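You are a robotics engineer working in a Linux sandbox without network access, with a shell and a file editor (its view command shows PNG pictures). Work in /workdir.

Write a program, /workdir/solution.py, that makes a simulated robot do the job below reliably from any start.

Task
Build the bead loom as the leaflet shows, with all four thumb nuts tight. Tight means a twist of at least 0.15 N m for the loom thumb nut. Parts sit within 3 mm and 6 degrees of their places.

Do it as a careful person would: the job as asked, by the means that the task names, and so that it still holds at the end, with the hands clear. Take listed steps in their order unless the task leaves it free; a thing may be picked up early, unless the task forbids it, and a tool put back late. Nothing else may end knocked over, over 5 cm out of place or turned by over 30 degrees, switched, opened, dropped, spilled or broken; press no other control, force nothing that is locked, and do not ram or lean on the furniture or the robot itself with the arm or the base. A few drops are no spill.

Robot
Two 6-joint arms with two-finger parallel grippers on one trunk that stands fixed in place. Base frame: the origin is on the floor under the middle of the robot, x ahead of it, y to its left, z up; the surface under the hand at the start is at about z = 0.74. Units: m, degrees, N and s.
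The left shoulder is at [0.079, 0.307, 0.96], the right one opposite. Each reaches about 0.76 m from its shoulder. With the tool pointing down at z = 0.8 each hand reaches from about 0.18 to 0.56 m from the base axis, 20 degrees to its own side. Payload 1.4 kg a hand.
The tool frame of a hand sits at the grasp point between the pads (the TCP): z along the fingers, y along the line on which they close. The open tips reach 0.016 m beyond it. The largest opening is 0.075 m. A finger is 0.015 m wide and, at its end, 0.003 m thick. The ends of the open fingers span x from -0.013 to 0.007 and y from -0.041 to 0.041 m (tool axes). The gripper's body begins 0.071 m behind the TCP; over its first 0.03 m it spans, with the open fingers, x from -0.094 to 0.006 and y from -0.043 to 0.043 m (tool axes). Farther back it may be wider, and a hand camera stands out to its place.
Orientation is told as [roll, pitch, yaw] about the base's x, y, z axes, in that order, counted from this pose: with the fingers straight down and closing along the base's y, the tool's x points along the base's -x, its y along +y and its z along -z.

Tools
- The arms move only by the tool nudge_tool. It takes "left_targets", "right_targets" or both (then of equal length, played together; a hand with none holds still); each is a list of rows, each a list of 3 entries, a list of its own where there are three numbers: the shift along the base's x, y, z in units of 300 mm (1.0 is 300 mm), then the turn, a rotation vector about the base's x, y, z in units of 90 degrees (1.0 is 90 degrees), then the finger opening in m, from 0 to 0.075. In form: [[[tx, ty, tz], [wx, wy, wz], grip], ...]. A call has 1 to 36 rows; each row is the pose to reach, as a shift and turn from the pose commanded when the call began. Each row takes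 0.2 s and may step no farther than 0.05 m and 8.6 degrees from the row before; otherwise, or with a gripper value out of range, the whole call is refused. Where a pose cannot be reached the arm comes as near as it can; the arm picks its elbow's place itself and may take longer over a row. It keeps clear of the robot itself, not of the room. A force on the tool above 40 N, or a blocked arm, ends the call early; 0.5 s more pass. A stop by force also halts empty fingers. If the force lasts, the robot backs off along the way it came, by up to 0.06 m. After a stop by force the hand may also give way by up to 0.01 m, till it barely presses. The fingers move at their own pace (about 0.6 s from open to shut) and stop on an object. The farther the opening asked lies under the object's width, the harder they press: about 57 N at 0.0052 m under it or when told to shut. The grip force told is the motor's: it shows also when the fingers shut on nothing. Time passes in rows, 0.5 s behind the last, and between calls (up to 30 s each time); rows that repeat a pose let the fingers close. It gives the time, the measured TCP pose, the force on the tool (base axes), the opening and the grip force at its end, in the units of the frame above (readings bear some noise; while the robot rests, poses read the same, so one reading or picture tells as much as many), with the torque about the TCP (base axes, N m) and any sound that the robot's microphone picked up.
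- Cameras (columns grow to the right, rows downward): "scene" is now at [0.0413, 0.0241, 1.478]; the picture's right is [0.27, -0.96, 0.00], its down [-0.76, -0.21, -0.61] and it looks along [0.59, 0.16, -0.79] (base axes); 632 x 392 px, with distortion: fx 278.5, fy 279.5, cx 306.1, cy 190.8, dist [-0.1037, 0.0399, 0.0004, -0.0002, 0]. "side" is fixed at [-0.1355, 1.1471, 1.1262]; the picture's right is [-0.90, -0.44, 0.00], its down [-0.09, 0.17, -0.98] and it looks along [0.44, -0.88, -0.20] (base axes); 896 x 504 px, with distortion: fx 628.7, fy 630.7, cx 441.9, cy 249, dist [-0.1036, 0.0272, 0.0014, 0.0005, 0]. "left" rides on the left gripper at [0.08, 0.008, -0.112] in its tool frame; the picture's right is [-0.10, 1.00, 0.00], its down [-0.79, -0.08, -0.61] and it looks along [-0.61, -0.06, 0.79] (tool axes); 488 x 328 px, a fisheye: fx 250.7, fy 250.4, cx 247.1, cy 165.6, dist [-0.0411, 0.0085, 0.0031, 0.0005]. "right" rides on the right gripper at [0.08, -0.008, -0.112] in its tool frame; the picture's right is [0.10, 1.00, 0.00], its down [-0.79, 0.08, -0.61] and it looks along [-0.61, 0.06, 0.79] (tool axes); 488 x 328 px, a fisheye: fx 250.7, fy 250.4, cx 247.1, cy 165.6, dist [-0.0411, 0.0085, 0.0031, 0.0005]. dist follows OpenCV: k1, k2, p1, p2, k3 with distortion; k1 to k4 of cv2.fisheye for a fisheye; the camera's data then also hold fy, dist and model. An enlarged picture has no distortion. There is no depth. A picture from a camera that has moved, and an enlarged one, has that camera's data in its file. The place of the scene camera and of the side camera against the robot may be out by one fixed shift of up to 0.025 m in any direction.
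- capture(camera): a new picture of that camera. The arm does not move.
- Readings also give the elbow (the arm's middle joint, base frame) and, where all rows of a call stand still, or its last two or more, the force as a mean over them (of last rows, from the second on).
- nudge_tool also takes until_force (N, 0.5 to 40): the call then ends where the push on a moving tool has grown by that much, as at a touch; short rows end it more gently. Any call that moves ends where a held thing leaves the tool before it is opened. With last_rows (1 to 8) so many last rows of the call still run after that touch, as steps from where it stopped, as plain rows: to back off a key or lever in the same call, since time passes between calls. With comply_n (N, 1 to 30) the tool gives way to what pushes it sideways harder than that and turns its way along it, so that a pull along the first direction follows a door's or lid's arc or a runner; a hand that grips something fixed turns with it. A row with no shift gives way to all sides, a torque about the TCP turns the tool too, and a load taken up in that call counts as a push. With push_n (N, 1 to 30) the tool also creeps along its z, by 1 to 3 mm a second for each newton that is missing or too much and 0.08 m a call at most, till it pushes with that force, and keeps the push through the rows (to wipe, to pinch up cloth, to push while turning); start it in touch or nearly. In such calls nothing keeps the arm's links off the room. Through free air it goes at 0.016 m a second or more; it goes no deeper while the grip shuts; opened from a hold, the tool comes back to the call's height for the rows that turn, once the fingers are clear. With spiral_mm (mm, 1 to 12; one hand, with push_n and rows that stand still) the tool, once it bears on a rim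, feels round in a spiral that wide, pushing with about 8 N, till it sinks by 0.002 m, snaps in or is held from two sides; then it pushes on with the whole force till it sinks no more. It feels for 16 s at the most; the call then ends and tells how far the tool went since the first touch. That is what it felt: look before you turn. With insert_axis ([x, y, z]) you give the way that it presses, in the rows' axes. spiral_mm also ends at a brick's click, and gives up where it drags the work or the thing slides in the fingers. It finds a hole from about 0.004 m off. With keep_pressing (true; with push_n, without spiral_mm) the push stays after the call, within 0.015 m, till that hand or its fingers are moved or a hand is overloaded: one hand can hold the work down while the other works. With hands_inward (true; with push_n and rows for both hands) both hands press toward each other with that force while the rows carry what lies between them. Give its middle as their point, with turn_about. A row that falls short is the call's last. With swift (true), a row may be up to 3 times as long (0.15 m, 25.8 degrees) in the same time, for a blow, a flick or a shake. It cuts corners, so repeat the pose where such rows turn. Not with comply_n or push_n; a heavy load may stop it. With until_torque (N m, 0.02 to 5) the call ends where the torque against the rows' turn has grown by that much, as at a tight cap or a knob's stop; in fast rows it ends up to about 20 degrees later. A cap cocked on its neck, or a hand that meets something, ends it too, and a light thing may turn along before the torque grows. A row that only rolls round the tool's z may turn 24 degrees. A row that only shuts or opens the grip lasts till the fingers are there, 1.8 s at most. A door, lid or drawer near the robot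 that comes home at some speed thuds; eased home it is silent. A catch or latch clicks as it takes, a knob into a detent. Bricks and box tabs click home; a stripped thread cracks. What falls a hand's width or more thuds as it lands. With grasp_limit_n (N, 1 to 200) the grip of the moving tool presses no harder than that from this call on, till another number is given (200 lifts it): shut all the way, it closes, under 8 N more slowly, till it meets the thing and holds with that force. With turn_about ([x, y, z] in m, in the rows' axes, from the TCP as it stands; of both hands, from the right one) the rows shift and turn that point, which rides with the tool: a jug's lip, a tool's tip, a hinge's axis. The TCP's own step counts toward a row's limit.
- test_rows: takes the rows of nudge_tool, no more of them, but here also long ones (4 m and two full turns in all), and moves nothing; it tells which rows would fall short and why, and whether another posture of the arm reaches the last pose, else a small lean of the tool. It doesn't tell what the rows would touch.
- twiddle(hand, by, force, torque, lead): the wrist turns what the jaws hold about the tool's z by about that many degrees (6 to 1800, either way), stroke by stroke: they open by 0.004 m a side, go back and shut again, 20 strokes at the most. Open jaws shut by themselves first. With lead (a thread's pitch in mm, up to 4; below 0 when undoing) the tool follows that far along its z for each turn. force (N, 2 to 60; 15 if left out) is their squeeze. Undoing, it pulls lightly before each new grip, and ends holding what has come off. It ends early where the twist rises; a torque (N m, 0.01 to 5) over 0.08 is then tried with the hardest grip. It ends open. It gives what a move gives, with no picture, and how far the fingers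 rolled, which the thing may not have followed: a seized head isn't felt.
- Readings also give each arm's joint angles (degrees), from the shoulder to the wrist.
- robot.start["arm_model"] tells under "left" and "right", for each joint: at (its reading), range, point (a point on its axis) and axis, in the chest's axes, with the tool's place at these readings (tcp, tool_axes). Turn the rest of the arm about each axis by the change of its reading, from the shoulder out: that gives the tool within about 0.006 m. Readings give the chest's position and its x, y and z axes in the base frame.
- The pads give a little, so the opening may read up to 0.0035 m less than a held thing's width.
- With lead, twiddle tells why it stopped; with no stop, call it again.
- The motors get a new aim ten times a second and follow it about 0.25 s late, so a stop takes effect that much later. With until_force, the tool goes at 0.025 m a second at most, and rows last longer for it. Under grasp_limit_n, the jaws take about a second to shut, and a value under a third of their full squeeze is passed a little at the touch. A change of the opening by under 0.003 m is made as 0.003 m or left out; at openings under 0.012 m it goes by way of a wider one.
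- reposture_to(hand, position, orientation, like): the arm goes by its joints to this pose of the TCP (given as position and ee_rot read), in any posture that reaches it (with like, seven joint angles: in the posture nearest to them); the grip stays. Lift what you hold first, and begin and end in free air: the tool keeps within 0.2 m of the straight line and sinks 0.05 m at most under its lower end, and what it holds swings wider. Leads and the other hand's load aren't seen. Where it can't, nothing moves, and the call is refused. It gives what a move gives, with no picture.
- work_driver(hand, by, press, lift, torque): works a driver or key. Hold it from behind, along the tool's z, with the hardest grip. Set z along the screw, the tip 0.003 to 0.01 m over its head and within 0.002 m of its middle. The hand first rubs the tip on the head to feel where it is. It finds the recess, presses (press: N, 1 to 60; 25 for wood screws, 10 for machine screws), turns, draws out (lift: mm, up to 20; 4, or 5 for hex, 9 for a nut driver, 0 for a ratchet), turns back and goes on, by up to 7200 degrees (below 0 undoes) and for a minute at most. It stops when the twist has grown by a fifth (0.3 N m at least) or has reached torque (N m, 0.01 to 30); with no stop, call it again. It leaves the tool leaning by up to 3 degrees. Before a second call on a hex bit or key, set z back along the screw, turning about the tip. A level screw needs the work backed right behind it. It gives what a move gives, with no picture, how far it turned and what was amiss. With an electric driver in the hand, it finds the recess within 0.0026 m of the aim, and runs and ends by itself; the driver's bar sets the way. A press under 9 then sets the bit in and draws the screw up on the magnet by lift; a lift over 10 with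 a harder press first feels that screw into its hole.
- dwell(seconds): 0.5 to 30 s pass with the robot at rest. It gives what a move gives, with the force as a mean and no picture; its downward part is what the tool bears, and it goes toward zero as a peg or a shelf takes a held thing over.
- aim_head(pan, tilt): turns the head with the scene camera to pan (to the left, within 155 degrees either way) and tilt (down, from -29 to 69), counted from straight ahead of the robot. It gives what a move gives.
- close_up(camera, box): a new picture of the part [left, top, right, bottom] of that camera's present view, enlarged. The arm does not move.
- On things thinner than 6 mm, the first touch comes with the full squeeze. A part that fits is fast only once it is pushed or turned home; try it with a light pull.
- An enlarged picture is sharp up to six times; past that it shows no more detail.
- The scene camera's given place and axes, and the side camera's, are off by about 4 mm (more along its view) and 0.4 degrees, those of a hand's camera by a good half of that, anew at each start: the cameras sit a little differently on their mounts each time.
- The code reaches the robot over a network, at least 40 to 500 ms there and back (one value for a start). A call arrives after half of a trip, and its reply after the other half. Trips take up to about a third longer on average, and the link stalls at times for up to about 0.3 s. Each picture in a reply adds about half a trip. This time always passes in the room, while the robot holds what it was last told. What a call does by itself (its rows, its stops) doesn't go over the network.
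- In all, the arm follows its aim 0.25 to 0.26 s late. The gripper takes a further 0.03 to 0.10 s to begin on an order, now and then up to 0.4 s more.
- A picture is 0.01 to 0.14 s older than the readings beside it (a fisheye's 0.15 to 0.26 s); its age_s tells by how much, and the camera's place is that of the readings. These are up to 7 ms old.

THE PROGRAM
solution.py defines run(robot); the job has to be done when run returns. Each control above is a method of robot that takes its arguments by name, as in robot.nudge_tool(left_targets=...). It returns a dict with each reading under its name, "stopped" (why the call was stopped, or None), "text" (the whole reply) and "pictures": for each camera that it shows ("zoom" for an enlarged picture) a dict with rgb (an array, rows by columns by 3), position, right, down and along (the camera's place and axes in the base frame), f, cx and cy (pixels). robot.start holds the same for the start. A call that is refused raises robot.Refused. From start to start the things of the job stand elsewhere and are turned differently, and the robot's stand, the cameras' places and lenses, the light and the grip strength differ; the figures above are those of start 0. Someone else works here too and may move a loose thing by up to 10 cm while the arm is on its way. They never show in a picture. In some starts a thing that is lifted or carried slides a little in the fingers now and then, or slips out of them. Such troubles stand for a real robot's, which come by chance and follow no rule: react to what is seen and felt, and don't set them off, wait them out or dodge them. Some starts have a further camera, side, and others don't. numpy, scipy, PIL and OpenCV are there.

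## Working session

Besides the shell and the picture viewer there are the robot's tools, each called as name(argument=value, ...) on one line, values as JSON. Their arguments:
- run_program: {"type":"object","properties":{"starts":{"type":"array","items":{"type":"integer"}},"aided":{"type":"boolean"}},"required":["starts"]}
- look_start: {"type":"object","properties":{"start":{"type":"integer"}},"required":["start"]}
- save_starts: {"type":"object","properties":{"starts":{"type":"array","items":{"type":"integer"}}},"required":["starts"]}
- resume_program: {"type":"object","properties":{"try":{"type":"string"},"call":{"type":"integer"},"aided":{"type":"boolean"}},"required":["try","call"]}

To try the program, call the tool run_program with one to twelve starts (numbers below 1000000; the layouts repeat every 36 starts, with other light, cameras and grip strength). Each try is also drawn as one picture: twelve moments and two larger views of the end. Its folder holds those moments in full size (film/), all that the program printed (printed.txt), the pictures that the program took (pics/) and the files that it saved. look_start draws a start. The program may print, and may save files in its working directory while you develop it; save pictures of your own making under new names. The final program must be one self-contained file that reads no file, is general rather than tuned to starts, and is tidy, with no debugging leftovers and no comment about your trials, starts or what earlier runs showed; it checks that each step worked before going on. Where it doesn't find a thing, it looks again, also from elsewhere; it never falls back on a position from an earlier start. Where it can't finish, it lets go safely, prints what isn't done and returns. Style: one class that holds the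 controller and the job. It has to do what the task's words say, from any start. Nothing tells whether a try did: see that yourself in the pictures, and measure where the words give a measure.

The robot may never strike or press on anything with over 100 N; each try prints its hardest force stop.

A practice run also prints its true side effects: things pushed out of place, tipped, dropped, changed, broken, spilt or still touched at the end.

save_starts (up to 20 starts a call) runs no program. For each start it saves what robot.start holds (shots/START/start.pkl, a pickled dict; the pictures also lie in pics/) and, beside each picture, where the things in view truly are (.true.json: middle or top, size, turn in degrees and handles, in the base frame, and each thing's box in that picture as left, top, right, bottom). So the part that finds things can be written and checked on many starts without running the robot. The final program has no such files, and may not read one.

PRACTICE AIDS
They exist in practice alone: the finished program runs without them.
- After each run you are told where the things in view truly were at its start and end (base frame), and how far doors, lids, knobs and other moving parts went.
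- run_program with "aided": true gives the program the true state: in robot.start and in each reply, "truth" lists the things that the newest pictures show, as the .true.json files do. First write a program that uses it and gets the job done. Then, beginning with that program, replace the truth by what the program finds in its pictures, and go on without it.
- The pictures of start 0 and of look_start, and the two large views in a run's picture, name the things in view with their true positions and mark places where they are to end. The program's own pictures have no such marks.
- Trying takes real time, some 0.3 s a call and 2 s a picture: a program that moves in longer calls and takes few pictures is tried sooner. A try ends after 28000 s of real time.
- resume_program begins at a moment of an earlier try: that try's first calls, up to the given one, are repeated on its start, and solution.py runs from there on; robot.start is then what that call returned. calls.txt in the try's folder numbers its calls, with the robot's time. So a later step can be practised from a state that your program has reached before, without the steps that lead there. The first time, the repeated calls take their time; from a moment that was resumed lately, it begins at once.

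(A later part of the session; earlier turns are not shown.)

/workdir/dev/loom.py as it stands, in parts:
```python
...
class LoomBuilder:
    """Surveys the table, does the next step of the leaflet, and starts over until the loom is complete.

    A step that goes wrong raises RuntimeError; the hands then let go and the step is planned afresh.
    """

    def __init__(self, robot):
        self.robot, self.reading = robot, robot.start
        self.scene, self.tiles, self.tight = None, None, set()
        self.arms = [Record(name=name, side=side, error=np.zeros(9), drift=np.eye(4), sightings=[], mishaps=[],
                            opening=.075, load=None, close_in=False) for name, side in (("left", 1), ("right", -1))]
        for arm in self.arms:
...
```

run_program(starts=[48,53,57,60])

```text
start 48: the program ran to its end; ended at 1406 s after 702 calls; force stops 0; side effects: none; picture: runs/035_start48/film.png
truly, at the start (base frame, m): loom base middle [0.613, 0.082, 0.788], turned -90.0 degrees; side rail middle [0.563, 0.294, 0.772], turned 0.0 degrees; warp roller middle [0.722, 0.334, 0.762], turned 167.0 degrees; spring comb middle [0.416, 0.342, 0.77], turned -105.0 degrees; side rail middle [0.616, -0.126, 0.772], turned -174.0 degrees; warp roller middle [0.628, -0.188, 0.764], turned -90.0 degrees; spring comb middle [0.477, -0.188, 0.77], turned -90.0 degrees; bearing block middle [0.567, 0.444, 0.756], turned 169.0 degrees; bearing block middle [0.58, 0.512, 0.746], turned 165.0 degrees; bearing block middle [0.57, -0.264, 0.756], turned -90.0 degrees; bearing block middle [0.626, -0.264, 0.756], turned -90.0 degrees; thread spool middle [0.477, -0.061, 0.766], turned 29.0 degrees; seed bead dish middle [0.383, 0.285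, 0.75], turned 93.0 degrees; loom thumb nut middle [0.398, 0.5, 0.747], turned -161.0 degrees; loom thumb nut middle [0.386, 0.425, 0.747], turned -94.0 degrees; loom thumb nut middle [0.453, -0.258, 0.757], turned 0.0 degrees
truly, at the end (base frame, m): loom base middle [0.444, -0.012, 0.787], turned -91.0 degrees; side rail middle [0.431, -0.012, 0.787], turned -92.0 degrees; warp roller middle [0.476, 0.099, 0.788], turned 80.0 degrees; spring comb middle [0.474, 0.039, 0.798], turned -91.0 degrees; side rail middle [0.516, -0.014, 0.789], turned -91.0 degrees; warp roller middle [0.471, -0.125, 0.788], turned -91.0 degrees; spring comb middle [0.471, -0.069, 0.806], turned -89.0 degrees; bearing block middle [0.517, 0.098, 0.808], turned 89.0 degrees; bearing block middle [0.58, 0.512, 0.746], turned 165.0 degrees; bearing block middle [0.513, -0.126, 0.808], turned 89.0 degrees; bearing block middle [0.513, -0.126, 0.82], turned -89.0 degrees; thread spool middle [0.45, -0.371, 0.756], turned 149.0 degrees; seed bead dish middle [0.383, 0.285, 0.75], turned 93.0 degrees; loom thumb nut middle [0.398, 0.5, 0.747], turned -161.0 degrees; loom thumb nut middle [0.386, 0.425, 0.747], turned -94.0 degrees; loom thumb nut middle [0.453, -0.258, 0.757], turned 0.0 degrees
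back: the block does not lie as it was seen
Setback: row 1 steps farther than a row can; nothing moved
Setback: row 1 steps farther than a row can; nothing moved
Setback: row 1 steps farther than a row can; nothing moved
Setback: row 1 steps farther than a row can; nothing moved
Setback: row 1 steps farther than a row can; nothing moved
Setback: row 1 steps farther than a row can; nothing moved
Setback: row 1 steps farther than a row can; nothing moved
Setback: row 1 steps farther than a row can; nothing moved
Setback: row 1 steps farther than a row can; nothing moved
Setback: row 1 steps farther than a row can; nothing moved
Setback: row 1 steps farther than a row can; nothing moved
Setback: row 1 steps farther than a row can; nothing moved
Setback: row 1 steps farther than a row can; nothing moved
Setback: row 1 steps farther than a row can; nothing moved
Setback: row 1 steps farther than a row can; nothing moved
Setback: row 1 steps farther than a row can; nothing moved
Setback: row 1 steps farther than a row can; nothing moved
Setback: row 1 steps farther than a row can; nothing moved
Setback: row 1 steps farther than a row can; nothing moved
Setback: row 1 steps farther than a row can; nothing moved
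Setback: row 1 steps farther than a row can; nothing moved
Setback: row 1 steps farther than a row can; nothing moved
Setback: row 1 steps farther than a row can; nothing moved
Setback: row 1 steps farther than a row can; nothing moved
Setback: row 1 steps farther than a row can; nothing moved
Setback: row 1 steps farther than a row can; nothing moved
Setback: row 1 steps farther than a row can; nothing moved
Setback: row 1 steps farther than a row can; nothing moved
Setback: row 1 steps farther than a row can; nothing moved
Setback: row 1 steps farther than a row can; nothing moved
Setback: row 1 steps farther than a row can; nothing moved
Setback: row 1 steps farther than a row can; nothing moved
Setback: row 1 steps farther than a row can; nothing moved
Setback: row 1 steps farther than a row can; nothing moved
Setback: row 1 steps farther than a row can; nothing moved
Setback: row 1 steps farther than a row can; nothing moved
Setback: row 1 steps farther than a row can; nothing moved
Setback: row 1 steps farther than a row can; nothing moved
Setback: row 1 steps farther than a row can; nothing moved
Setback: row 1 steps farther than a row can; nothing moved
Setback: row 1 steps farther than a row can; nothing moved
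Not done: blocks, nuts, dish, spool.

start 53: the program ran to its end; ended at 2688 s after 1885 calls; force stops 0; side effects: none; picture: runs/035_start53/film.png
truly, at the start (base frame, m): loom base middle [0.52, -0.021, 0.788], turned -91.0 degrees; side rail middle [0.474, 0.192, 0.772], turned -1.0 degrees; warp roller middle [0.54, 0.249, 0.764], turned -91.0 degrees; spring comb middle [0.282, 0.241, 0.76], turned 162.0 degrees; side rail middle [0.467, -0.232, 0.772], turned -1.0 degrees; warp roller middle [0.635, -0.347, 0.754], turned -176.0 degrees; spring comb middle [0.38, -0.288, 0.77], turned -91.0 degrees; bearing block middle [0.49, 0.359, 0.756], turned 66.0 degrees; bearing block middle [0.604, 0.371, 0.755], turned -150.0 degrees; bearing block middle [0.471, -0.366, 0.756], turned -91.0 degrees; bearing block middle [0.527, -0.367, 0.756], turned -91.0 degrees; thread spool middle [0.392, -0.166, 0.766], turned -31.0 degrees; seed bead dish middle [0.36, 0.39, 0.755], turned -171.0 degrees; loom thumb nut middle [0.39, 0.149, 0.757], turned -130.0 degrees; loom thumb nut middle [0.366, 0.25, 0.757], turned -64.0 degrees; loom thumb nut middle [0.354, -0.358, 0.757], turned -1.0 degrees
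truly, at the end (base frame, m): loom base middle [0.426, -0.038, 0.788], turned -90.0 degrees; side rail middle [0.414, -0.037, 0.788], turned -90.0 degrees; warp roller middle [0.456, -0.15, 0.789], turned -90.0 degrees; spring comb middle [0.457, 0.014, 0.798], turned 89.0 degrees; side rail middle [0.498, -0.038, 0.788], turned 90.0 degrees; warp roller middle [0.456, 0.074, 0.789], turned -91.0 degrees; spring comb middle [0.455, -0.09, 0.798], turned -91.0 degrees; bearing block middle [0.499, 0.073, 0.808], turned -91.0 degrees; bearing block middle [0.458, 0.303, 0.756], turned 135.0 degrees; bearing block middle [0.497, -0.151, 0.808], turned 89.0 degrees; bearing block middle [0.459, -0.315, 0.756], turned -15.0 degrees; thread spool middle [0.366, 0.003, 0.782], turned -61.0 degrees; seed bead dish middle [0.367, -0.074, 0.776], turned 129.0 degrees; loom thumb nut middle [0.39, 0.149, 0.757], turned -130.0 degrees; loom thumb nut middle [0.366, 0.25, 0.757], turned -64.0 degrees; loom thumb nut middle [0.439, -0.204, 0.757], turned 172.0 degrees
Setback: the roller does not lie as it was seen
Setback: the roller does not go into its place
Setback: the comb left the fingers
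Setback: no loose comb shows
Setback: no loose comb shows
Setback: the block does not go into its place
Setback: the block left the fingers
Setback: the block does not go into its place
Setback: the block does not go into its place
Setback: the block does not go into its place
Setback: the block does not go into its place
Setback: the block does not go into its place
Setback: the block does not go into its place
Setback: the block does not go into its place
Setback: the block does not go into its place
Setback: the block does not go into its place
Setback: the block does not go into its place
Setback: the block does not go into its place
Setback: the nut left the fingers
Setback: the dish left the fingers
Setback: the spool does not go into its place
The loom is built and its four nuts are tight.

start 57: the program ran to its end; ended at 2119 s after 1318 calls; force stops 0; side effects: none; picture: runs/035_start57/film.png
truly, at the start (base frame, m): loom base middle [0.513, -0.018, 0.788], turned -90.0 degrees; side rail middle [0.463, 0.194, 0.772], turned 0.0 degrees; warp roller middle [0.554, 0.404, 0.754], turned -80.0 degrees; spring comb middle [0.409, 0.33, 0.77], turned -73.0 degrees; side rail middle [0.463, -0.23, 0.772], turned 0.0 degrees; warp roller middle [0.528, -0.288, 0.764], turned -90.0 degrees; spring comb middle [0.377, -0.288, 0.77], turned -90.0 degrees; bearing block middle [0.496, 0.282, 0.756], turned 113.0 degrees; bearing block middle [0.432, 0.411, 0.746], turned -32.0 degrees; bearing block middle [0.47, -0.364, 0.756], turned -90.0 degrees; bearing block middle [0.581, -0.357, 0.756], turned 149.0 degrees; thread spool middle [0.358, -0.173, 0.766], turned -90.0 degrees; seed bead dish middle [0.284, 0.204, 0.75],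 turned 97.0 degrees; loom thumb nut middle [0.372, 0.408, 0.747], turned -169.0 degrees; loom thumb nut middle [0.298, 0.361, 0.747], turned -143.0 degrees; loom thumb nut middle [0.353, -0.358, 0.757], turned 0.0 degrees
truly, at the end (base frame, m): loom base middle [0.443, 0.011, 0.788], turned -90.0 degrees; side rail middle [0.515, 0.012, 0.788], turned -90.0 degrees; warp roller middle [0.474, 0.123, 0.789], turned -90.0 degrees; spring comb middle [0.473, 0.064, 0.798], turned -90.0 degrees; side rail middle [0.431, 0.011, 0.788], turned 90.0 degrees; warp roller middle [0.473, -0.101, 0.789], turned -89.0 degrees; spring comb middle [0.473, -0.04, 0.798], turned -89.0 degrees; bearing block middle [0.514, 0.124, 0.808], turned 90.0 degrees; bearing block middle [0.44, -0.469, 0.746], turned 1.0 degrees; bearing block middle [0.516, -0.1, 0.808], turned 90.0 degrees; bearing block middle [0.515, -0.1, 0.82], turned 89.0 degrees; thread spool middle [0.399, 0.01, 0.781], turned -101.0 degrees; seed bead dish middle [0.384, -0.025, 0.776], turned -46.0 degrees; loom thumb nut middle [0.587, 0.277, 0.757], turned 8.0 degrees; loom thumb nut middle [0.514, 0.106, 0.821], turned 162.0 degrees; loom thumb nut middle [0.353, -0.358, 0.757], turned 0.0 degrees
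Setback: the roller left the fingers
Setback: the roller does not lie as it was seen
Setback: the roller does not lie as it was seen
Setback: the roller does not lie as it was seen
Setback: the comb left the fingers
Setback: the block left the fingers
Setback: the block does not go into its place
Setback: the block left the fingers
Setback: the block does not lie as it was seen
Setback: the block does not lie as it was seen
Setback: the block does not go into its place
Setback: the loom is not where it was
Setback: the block does not go into its place
Setback: the block does not go into its place
Setback: the block does not go into its place
Setback: the block does not go into its place
Setback: the block does not go into its place
Setback: the nut left the fingers
Setback: the nut does not go into its place
Setback: the spool left the fingers
Setback: there is no way to take the spool
Setback: there is no way to take the spool
Setback: there is no way to take the spool
The loom is built and its four nuts are tight.

start 60: the program ran to its end; ended at 1819 s after 906 calls; force stops 0; side effects: loom comb on the floor; picture: runs/035_start60/film.png
truly, at the start (base frame, m): loom base middle [0.613, -0.018, 0.788], turned -90.0 degrees; side rail middle [0.563, 0.194, 0.772], turned 0.0 degrees; warp roller middle [0.723, 0.322, 0.761], turned 149.0 degrees; spring comb middle [0.488, 0.397, 0.76], turned -72.0 degrees; side rail middle [0.563, -0.23, 0.772], turned 0.0 degrees; warp roller middle [0.711, -0.305, 0.763], turned -98.0 degrees; spring comb middle [0.477, -0.288, 0.77], turned -90.0 degrees; bearing block middle [0.57, 0.388, 0.752], turned 73.0 degrees; bearing block middle [0.587, 0.291, 0.756], turned -140.0 degrees; bearing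 block middle [0.556, -0.378, 0.756], turned 78.0 degrees; bearing block middle [0.652, -0.362, 0.756], turned -6.0 degrees; thread spool middle [0.458, -0.173, 0.766], turned -90.0 degrees; seed bead dish middle [0.431, 0.147, 0.76], turned -178.0 degrees; loom thumb nut middle [0.388, 0.319, 0.747], turned -104.0 degrees; loom thumb nut middle [0.415, 0.271, 0.757], turned 160.0 degrees; loom thumb nut middle [0.453, -0.358, 0.757], turned 0.0 degrees
truly, at the end (base frame, m): loom base middle [0.439, 0.01, 0.787], turned -90.0 degrees; side rail middle [0.427, 0.01, 0.787], turned -90.0 degrees; warp roller middle [0.468, 0.123, 0.788], turned 91.0 degrees; spring comb middle [0.469, 0.062, 0.797], turned -90.0 degrees; side rail middle [0.511, 0.01, 0.789], turned 90.0 degrees; warp roller middle [0.468, -0.102, 0.788], turned -90.0 degrees; spring comb middle [0.046, -0.259, 0.006], turned -84.0 degrees; bearing block middle [0.51, 0.122, 0.808], turned -90.0 degrees; bearing block middle [0.426, 0.122, 0.806], turned 90.0 degrees; bearing block middle [0.511, -0.101, 0.808], turned -91.0 degrees; bearing block middle [0.427, -0.101, 0.806], turned 90.0 degrees; thread spool middle [0.379, 0.049, 0.779], turned 150.0 degrees; seed bead dish middle [0.379, -0.026, 0.773], turned 19.0 degrees; loom thumb nut middle [0.51, 0.104, 0.821], turned -68.0 degrees; loom thumb nut middle [0.426, 0.104, 0.824], turned 129.0 degrees; loom thumb nut middle [0.546, -0.127, 0.759], turned -58.0 degrees
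Setback: the rail does not go into its place
Setback: the comb left the fingers
Setback: there is no way to take the comb
Setback: there is no way to take the comb
Setback: there is no way to take the comb
Setback: the block left the fingers
Setback: the block does not go into its place
Setback: the nut left the fingers
Setback: the nut left the fingers
Setback: there is no way to take the nut
Setback: there is no way to take the nut
Setback: there is no way to take the nut
Setback: there is no way to take the nut
Setback: there is no way to take the nut
Setback: there is no way to take the nut
Setback: there is no way to take the nut
Setback: the dish left the fingers
The loom is built and its four nuts are tight.
```

```bash
cd /workdir; cat tmp/lg.py; grep -h "DROP\|FORCED\|SKIP\|SURVEY\|CARRY\|SETBACK" runs/035_start48/log.txt | sed 's/  */ /g; s/ base \[[^]]*\] \[[^]]*\]//; s/ grasp.*//; s/RuntimeError//' | grep -v "gone \[\] new \[\]" | cut -c1-150 | head -70
```

```text
"""compact digest of run logs: python3 tmp/lg.py 019 [start..]"""
import sys,glob,re,numpy as np
for d in sorted(glob.glob(f'runs/{sys.argv[1]}_start*')):
    n=d.split('start')[1]
    if sys.argv[2:] and n not in sys.argv[2:]: continue
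    out=[];cur=None;t=0;rep=None
    for l in open(d+'/log.txt'):
        m=re.match(r'\[(\d+)\]\s+(\S+)(.*)',l)
        if not m: continue
        c,w,rest=m.groups()
        if w=='CARRY':
            a=rest.split();arm='L' if ' left ' in rest else 'R';to=re.search(r'-> (\S)',rest).group(1)
            cost=float(re.search(r'cost (\S+)',rest).group(1))
            out.append(f"{a[0][:3]}{to if to!='[' else '~'}{arm}"+(f'(c{cost:.0f})' if cost>3 else ''));cur=c
        elif w=='TIGHTEN': out.append('T'+rest.strip());cur=c;k=0
        elif w=='stroke':
            k+=1;out[-1]=out[-1].split('#')[0]+f'#{k}'
        elif w=='BASE': cur=c
        elif w in('held','world','near') and cur:
            v=np.array(re.search(r'\[(.*?)\]',rest).group(1).split(),float);s=float(rest.split()[0][1:])
            if np.abs(v[:3]).max()>(2 if w=='held' else 4) or np.abs(v[3:]).max()>2 or s<.3: out.append(f'<{c} {w} s{s} {" ".join(f"{x:.0f}" for x in v)}>')
        elif w=='dip':
            if rest.split()[1]=='ON': out[-1]+='x'
        elif w=='gauge': out[-1]+=f"[{float(rest.split()[2])+1.3:+.0f}]"
        elif w=='sits':
            if 'False' in rest: out[-1]+='!'
        elif w=='spiral': out.append(f'<{c} spiral{"+" if "sank" in rest else "-"}>')
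        elif w=='stop' and 'until' not in rest and 'spiral' not in rest: out.append(f'<{c} stop {rest[:70]}>')
        elif w=='SETBACK': out.append(f'!!{c} {rest[15:-2]}!!')
        elif w=='SURVEY':
            t=rest.split()[1];g=rest[rest.index('gone'):]
            if g.strip()!='gone [] new []': out.append(f'{{{c} '+re.sub(r"['\"]|, None|\.\d(?!\d)",'',g).replace('gone [] ','').replace(' new []','')+'}')
    print(f'== {n} t={t}:',' '.join(out))
[42] CARRY spool [484.6 -50.2 750.1] -> [ 460. -360. 740.] right cost 0.0 tilt 5
[61] CARRY rail [ 623.9 -114.7 750. ] -> [ 560. -320. 740.] right cost 2.1 tilt 30
[102] CARRY rail [ 560. -320. 740.] -> 0 right cost 0.7 tilt 25
[108] FORCED rail1
[116] SETBACK ('the rail does not go into its place')
[123] CARRY rail [ 580. -360. 740.] -> 0 right cost 1.5 tilt 20
[152] CARRY rail [567.6 305.7 749.8] -> 1 left cost 0.2 tilt 15
[177] CARRY roller [ 636.2 -176.6 764.7] -> 1 right cost 0.7 tilt 25
[179] SETBACK ('the roller does not lie as it was seen')
[186] SURVEY t 367 16 gone [('roller', None)] new ['roller[631.5 -98.7 764.7]m0.98']
[186] CARRY roller [631.5 -98.7 764.7] -> 1 right cost 1.5 tilt 30
[195] DROP roller1 1
[197] SETBACK ('the roller left the fingers')
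[204] CARRY roller [726.6 346.8 761.9] -> [500. 280. 770.1] left cost 5.2 tilt 48
[225] SURVEY t 441 15 gone [('roller', None)] new ['roller[503.2 281.6 764.6]m0.96']
[225] CARRY roller [503.2 281.6 764.6] -> 0 left cost 0.1 tilt 10
[253] CARRY roller [ 474.4 -127.1 779.8] -> 1 right cost 0.1 tilt 10
[255] SETBACK ('the roller does not lie as it was seen')
[262] SURVEY t 512 15 gone [('roller', None)] new []
[265] CARRY roller [ 474.5 -127.9 779.6] -> 1 right cost 0.1 tilt 10
[267] SETBACK ('the roller does not lie as it was seen')
[274] SURVEY t 540 15 gone [('roller', None)] new []
[277] CARRY roller [ 474.1 -126.4 779.5] -> 1 right cost 0.1 tilt 9
[279] SETBACK ('the roller does not lie as it was seen')
[286] SURVEY t 570 15 gone [('roller', None)] new []
[289] CARRY roller [ 474.5 -128.6 779.8] -> 1 right cost 0.2 tilt 15
[291] SKIP roller
[291] SETBACK ('the roller does not lie as it was seen')
[298] CARRY comb [420.4 353.3 750.1] -> 0 left cost 0.1 tilt 10
[321] CARRY comb [ 485.4 -177.7 750.2] -> 1 right cost 0.2 tilt 5
[328] DROP comb2 1
[330] SETBACK ('the comb left the fingers')
[346] SETBACK ('there is no way to take the comb')
[370] SETBACK ('there is no way to take the comb')
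[394] SKIP comb
[394] SETBACK ('there is no way to take the comb')
[400] CARRY block [ 579.1 -253.3 750. ] -> 1 right cost 0.2 tilt 0
[407] DROP block1 1
[409] SETBACK ('the block left the fingers')
[416] SURVEY t 908 15 gone [] new ['block[ 558.3 -126.7 750. ]m0.86']
[416] CARRY block [570.5 455.1 750. ] -> 0 left cost 0.6 tilt 15
[444] CARRY block [ 558.3 -126.7 750. ] -> 1 right cost 0.9 tilt 15
[446] SETBACK ('the block does not lie as it was seen')
[453] SURVEY t 983 15 gone [('block', None)] new ['block[ 558.3 -126.7 750. ]m0.86']
[453] CARRY block [ 558.3 -126.7 750. ] -> 1 right cost 0.9 tilt 15
[455] SETBACK ('the block does not lie as it was seen')
[462] SURVEY t 1004 15 gone [('block', None)] new ['block[ 558.3 -126.7 750. ]m0.86']
[462] CARRY block [ 558.3 -126.7 750. ] -> 1 right cost 0.9 tilt 15
[464] SETBACK ('the block does not lie as it was seen')
[471] SURVEY t 1026 15 gone [('block', None)] new ['block[ 558.3 -126.7 750. ]m0.86']
[471] CARRY block [ 558.3 -126.7 750. ] -> 1 right cost 0.9 tilt 15
[473] SKIP block
[473] SETBACK ('the block does not lie as it was seen')
[480] SURVEY t 1052 15 gone [('block', None)] new ['block[ 558.3 -126.7 750. ]m0.86']
[480] CARRY block [ 558.3 -126.7 750. ] -> 1 right cost 0.9 tilt 15
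[482] SETBACK ('the block does not lie as it was seen')
[489] SURVEY t 1079 15 gone [('block', None)] new ['block[ 558.3 -126.7 750. ]m0.86']
[489] CARRY block [ 558.3 -126.7 750. ] -> 1 right cost 0.9 tilt 15
[491] SETBACK ('the block does not lie as it was seen')
[498] CARRY block [ 634.9 -252.9 750.1] -> 1 right cost 1.3 tilt 20
[636] SETBACK ('the block does not go into its place')
[643] CARRY block [ 540. -360. 740.] -> 1 right cost 0.1 tilt 5
[650] DROP block4 1
[652] SKIP block
[652] SETBACK ('the block left the fingers')
[659] SURVEY t 1374 14 gone [('block', None)] new ['block[ 568.5 -128.5 750.1]m0.80']
[659] CARRY block [ 568.5 -128.5 750.1] -> 1 right cost 0.8 tilt 5
[661] SETBACK ('the block does not lie as it was seen')
```

```bash
cd /workdir && for s in 53 57 60; do echo "=== $s"; grep -h "DROP\|FORCED\|SKIP\|SURVEY\|CARRY\|SETBACK" runs/035_start$s/log.txt | sed 's/  */ /g; s/ base \[[^]]*\] \[[^]]*\]//; s/ grasp.*//; s/RuntimeError//; s/SURVEY t [0-9]* //; s/CARRY //; s/SETBACK //; s/ cost / c/; s/ tilt / t/; s/\.[0-9]* / /g; s/\.[0-9]*\]/]/g; s/does not go into its place/NOGO/; s/does not lie as it was seen/NOLIE/' | grep -v "gone \[\] new \[\]" | tr -d "'" | tr '\n' ';' | fold -w 250; echo; done
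```

```text
=== 53
[42] spool [ 394 -151 750] -> [ 420 -440 740] right c0 t1;[84] rail [ 467 -216 751] -> 0 right c0 t19;[106] rail [473 207 751] -> 1 left c0 t9;[130] roller [540 264 765 ] -> 0 left c0 t9;[132] (the roller NOLIE);[139] 16 gone [(roller, None)] new [ro
ller[469 206 764]m0.93];[139] roller [469 206 764] -> 0 left c0 t10;[145] FORCED roller1;[153] (the roller NOGO);[160] roller [440 260 764] -> 1 left c0 t25;[189] roller [ 636 -331 754] -> 0 right c4 t18;[213] comb [ 382 -273 750] -> 1 right c0 t5;[2
21] DROP comb1 1;[223] (the comb left the fingers);[230] comb [284 256 740 ] -> 0 left c0 t10;[283] (no loose comb shows);[319] SKIP comb;[319] (no loose comb shows);[325] block [ 529 -351 750] -> 1 right c0 t5;[332] FORCED block1;[340] (the block NO
GO);[347] block [ 473 -350 750 ] -> 1 right c0 t5;[372] block [490 373 750 ] -> 0 left c0 t10;[379] DROP block3 0;[381] (the block left the fingers);[388] 15 gone [] new [block[534 99 750 ]m0.76];[388] block [604 383 749] -> 0 left c1 t18;[502] (the 
block NOGO);[509] block [440 220 750] -> 0 left c0 t10;[620] (the block NOGO);[627] block [440 240 750] -> 0 left c0 t10;[733] SKIP block;[733] (the block NOGO);[740] block [440 220 750] -> 0 left c2 t10;[868] (the block NOGO);[875] block [440 240 75
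0] -> 0 left c1 t5;[1020] (the block NOGO);[1027] block [440 240 750] -> 0 left c2 t25;[1140] (the block NOGO);[1147] 15 gone [(block, None)] new [block[441 318 750 ]m0.95];[1147] block [ 440 -260 750] -> 0 right c2 t35;[1247] SKIP block;[1247] (the 
block NOGO);[1254] block [441 318 750 ] -> 0 left c2 t10;[1349] (the block NOGO);[1356] block [440 340 750] -> 0 left c3 t25;[1455] (the block NOGO);[1462] block [440 298 750 ] -> 0 left c3 t5;[1564] (the block NOGO);[1571] block [ 440 -260 750] -> 0
 right c3 t30;[1663] SKIP block;[1663] (the block NOGO);[1670] nut [ 357 -343 750] -> 1 right c0 t0;[1677] DROP nut1 1;[1679] (the nut left the fingers);[1686] 15 gone [] new [nut[ 441 -188 750 ]m0.93];[1686] nut [ 416 -343 750 ] -> 1 right c0 t0;[17
82] dish [361 402 746 ] -> 0 left c0 t6;[1789] DROP dish1 0;[1791] (the dish left the fingers);[1798] 15 gone [] new [dish[368 -58 765]m0.89];[1798] dish [368 -58 765] -> 0 right c0 t1;[1824] spool [ 420 -440 740] -> 0 right c0 t5;[1830] FORCED spool
1;[1838] (the spool NOGO);[1845] spool [ 400 -340 750] -> 0 right c0 t5;
=== 57
[63] rail [448 203 751] -> 0 left c0 t24;[94] rail [ 446 -220 750] -> 1 right c0 t9;[128] roller [ 510 -278 765 ] -> 1 right c0 t4;[160] roller [541 411 755] -> 0 left c0 t9;[168] DROP roller2 0;[170] (the roller left the fingers);[183] roller [453 1
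43 780] -> 0 left c0 t11;[185] (the roller NOLIE);[192] 15 gone [(roller, None)] new [];[198] roller [445 143 780] -> 0 right c2 t25;[200] (the roller NOLIE);[207] 15 gone [(roller, None)] new [];[213] roller [443 143 780] -> 0 left c2 t15;[215] SKIP
 roller;[215] (the roller NOLIE);[222] 15 gone [(roller, None)] new [];[222] comb [397 340 750] -> 0 left c0 t5;[229] FORCED comb1;[230] (the comb left the fingers);[237] 15 gone [] new [comb[400 342 750]m0.85];[237] comb [ 360 -278 750] -> 1 right c
0 t10;[260] comb [400 342 750] -> 0 left c1 t25;[287] block [483 290 750 ] -> 0 left c0 t5;[313] block [ 453 -354 750 ] -> 1 right c0 t10;[323] DROP block2 1;[325] (the block left the fingers);[332] 15 gone [] new [block[ 547 -104 750]m0.85];[332] bl
ock [ 563 -348 750] -> 1 right c0 t9;[436] (the block NOGO);[443] 15 gone [(block, None)] new [block[ 536 -101 750 ]m0.81];[443] block [ 440 -220 762] -> 1 right c0 t5;[452] DROP block4 1;[454] (the block left the fingers);[461] 15 gone [(block, None
)] new [block[ 545 -103 750]m0.83, block[ 515 -111 777 ]m0.52];[461] block [ 545 -103 750] -> 1 right c0 t16;[463] SKIP block;[463] (the block NOLIE);[470] 14 gone [(block, None)] new [];[470] block [ 545 -103 750] -> 1 right c1 t5;[472] (the block N
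OLIE);[479] 14 gone [(block, None)] new [block[ 515 -111 777 ]m0.52];[479] block [420 420 740 ] -> 1 left c3 t40;[566] (the block NOGO);[573] 14 gone [(block, None)] new [block[ 515 -111 777 ]m0.51];[573] block [438 240 750 ] -> 1 left c3 t40;[654] (
the loom is not where it was);[667] 15 gone [(block, None)] new [block[524 -76 777 ]m0.51, block[ 515 -111 777 ]m0.51];[667] block [438 240 750 ] -> 1 left c5 t40;[754] SKIP block;[754] (the block NOGO);[761] 14 gone [(block, None), (block, None)] ne
w [block[535 -67 759 ]m0.52];[761] block [439 258 750 ] -> 1 left c4 t40;[843] (the block NOGO);[850] 14 gone [(block, None)] new [block[ 516 -111 777 ]m0.51];[850] block [439 258 762 ] -> 1 right c5 t45;[932] (the block NOGO);[939] 13 gone [(block, 
None), (block, None)] new [block[ 441 -216 750 ]m0.99];[939] block [ 441 -216 750 ] -> 1 right c0 t5;[1021] (the block NOGO);[1028] block [ 440 -220 762] -> 1 right c1 t20;[1110] SKIP block;[1110] (the block NOGO);[1117] nut [360 418 740 ] -> 0 left 
c0 t5;[1124] (the nut left the fingers);[1131] 13 gone [(block, None)] new [block[ 422 -459 740 ]m0.89, nut[573 285 764 ]m0.86];[1131] nut [286 372 740 ] -> 0 left c1 t0;[1137] FORCED nut2;[1148] (the nut NOGO);[1155] nut [440 260 750] -> 0 left c0 t
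10;[1253] 14 gone [] new [block[ 514 -110 777 ]m0.51];[1253] dish [271 215 739] -> 0 left c0 t5;[1283] 14 gone [(block, None)] new [block[ 514 -110 777 ]m0.51];[1283] spool [ 342 -163 750 ] -> 0 right c0 t5;[1291] DROP spool1 0;[1293] (the spool left
 the fingers);[1300] 14 gone [(block, None)] new [spool[369 23 780]m0.89, block[ 514 -110 777 ]m0.51];[1300] (there is no way to take the spool);[1306] 14 gone [(block, None)] new [spool[369 23 780]m0.89, block[ 514 -110 777 ]m0.51];[1306] (there is 
no way to take the spool);[1312] 14 gone [(block, None)] new [spool[369 23 780]m0.89, block[ 514 -110 777 ]m0.51];[1312] SKIP spool;[1312] (there is no way to take the spool);[1318] 14 gone [(block, None)] new [spool[369 23 780]m0.89, block[ 514 -110
 777 ]m0.51];
=== 60
[42] dish [437 137 750 ] -> [480 300 750] left c0 t0;[61] spool [ 466 -182 750] -> [ 460 -480 740] right c0 t5;[101] rail [569 185 750] -> 0 left c0 t25;[108] FORCED rail1;[116] (the rail NOGO);[123] rail [ 571 -239 750 ] -> 0 right c1 t30;[150] rail
 [557 440 740 ] -> 1 left c0 t10;[175] roller [ 716 -312 765] -> 1 right c4 t41;[207] roller [729 314 760] -> [520 260 767] left c8 t24;[228] 16 gone [(roller, None)] new [roller[524 255 764]m0.96];[228] roller [524 255 764] -> 0 left c0 t5;[256] com
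b [493 388 740 ] -> 0 left c0 t5;[279] comb [ 485 -297 750] -> 1 right c0 t5;[287] DROP comb2 1;[289] (the comb left the fingers);[302] (there is no way to take the comb);[314] (there is no way to take the comb);[338] SKIP comb;[338] (there is no way
 to take the comb);[344] block [593 282 750] -> 0 left c0 t15;[353] DROP block1 0;[355] (the block left the fingers);[362] 15 gone [] new [block[566 130 750]m0.71];[362] block [ 564 -386 750 ] -> 1 right c0 t10;[371] FORCED block2;[379] (the block NO
GO);[386] 15 gone [(block, None)] new [block[566 130 750]m0.71];[386] block [ 480 -280 750] -> 1 right c0 t10;[428] 15 gone [(block, None)] new [block[566 130 750]m0.73];[428] block [575 378 746] -> 0 left c0 t5;[476] 15 gone [(block, None)] new [blo
ck[587 158 750 ]m0.96];[476] block [587 158 750 ] -> 2 left c0 t15;[501] block [ 660 -370 750] -> 3 right c1 t25;[527] nut [393 309 740 ] -> 0 left c0 t0;[625] nut [ 461 -367 750 ] -> 1 right c0 t5;[633] DROP nut2 1;[635] (the nut left the fingers);[
642] nut [ 521 -367 750 ] -> 1 right c0 t5;[744] nut [420 261 750 ] -> 2 left c0 t0;[751] DROP nut4 2;[753] (the nut left the fingers);[760] 14 gone [] new [nut[464 101 763]m0.83];[760] (there is no way to take the nut);[766] 14 gone [] new [nut[464 
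101 763]m0.83];[766] (there is no way to take the nut);[772] 14 gone [] new [nut[464 101 763]m0.83];[772] SKIP nut;[772] (there is no way to take the nut);[778] 14 gone [] new [nut[464 101 763]m0.82];[778] (there is no way to take the nut);[784] 14 g
one [] new [nut[464 101 763]m0.82];[784] (there is no way to take the nut);[790] 14 gone [] new [nut[464 101 763]m0.82];[790] (there is no way to take the nut);[796] 14 gone [] new [nut[464 101 763]m0.82];[796] SKIP nut;[796] (there is no way to take
 the nut);[802] 14 gone [] new [nut[464 101 763]m0.82];[802] dish [480 300 750] -> 0 left c0 t0;[809] DROP dish1 0;[811] (the dish left the fingers);[818] 15 gone [] new [dish[387 -35 763]m0.92, nut[358 -40 768]m0.57];[818] dish [387 -35 763] -> 0 ri
ght c0 t6;[849] 15 gone [(nut, None)] new [nut[358 -41 768]m0.52];[849] spool [ 460 -480 740] -> 0 right c0 t5;[906] 15 gone [(nut, None)] new [nut[361 -20 768]m0.55];
```

```bash
cd /workdir; wc -l src/*.py; ls runs | tail -8; grep -n "Refused\|steps farther" runs/035_start48/log.txt | head -10 | cut -c1-220
```

```text
   179 src/a_geom.py
   209 src/b_parts.py
   201 src/c_match.py
   421 src/d_scene.py
   475 src/e_plan.py
   581 src/f_robot.py
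  2066 total
034_start48
034_start53
034_start57
034_start60
035_start48
035_start53
035_start57
035_start60
```

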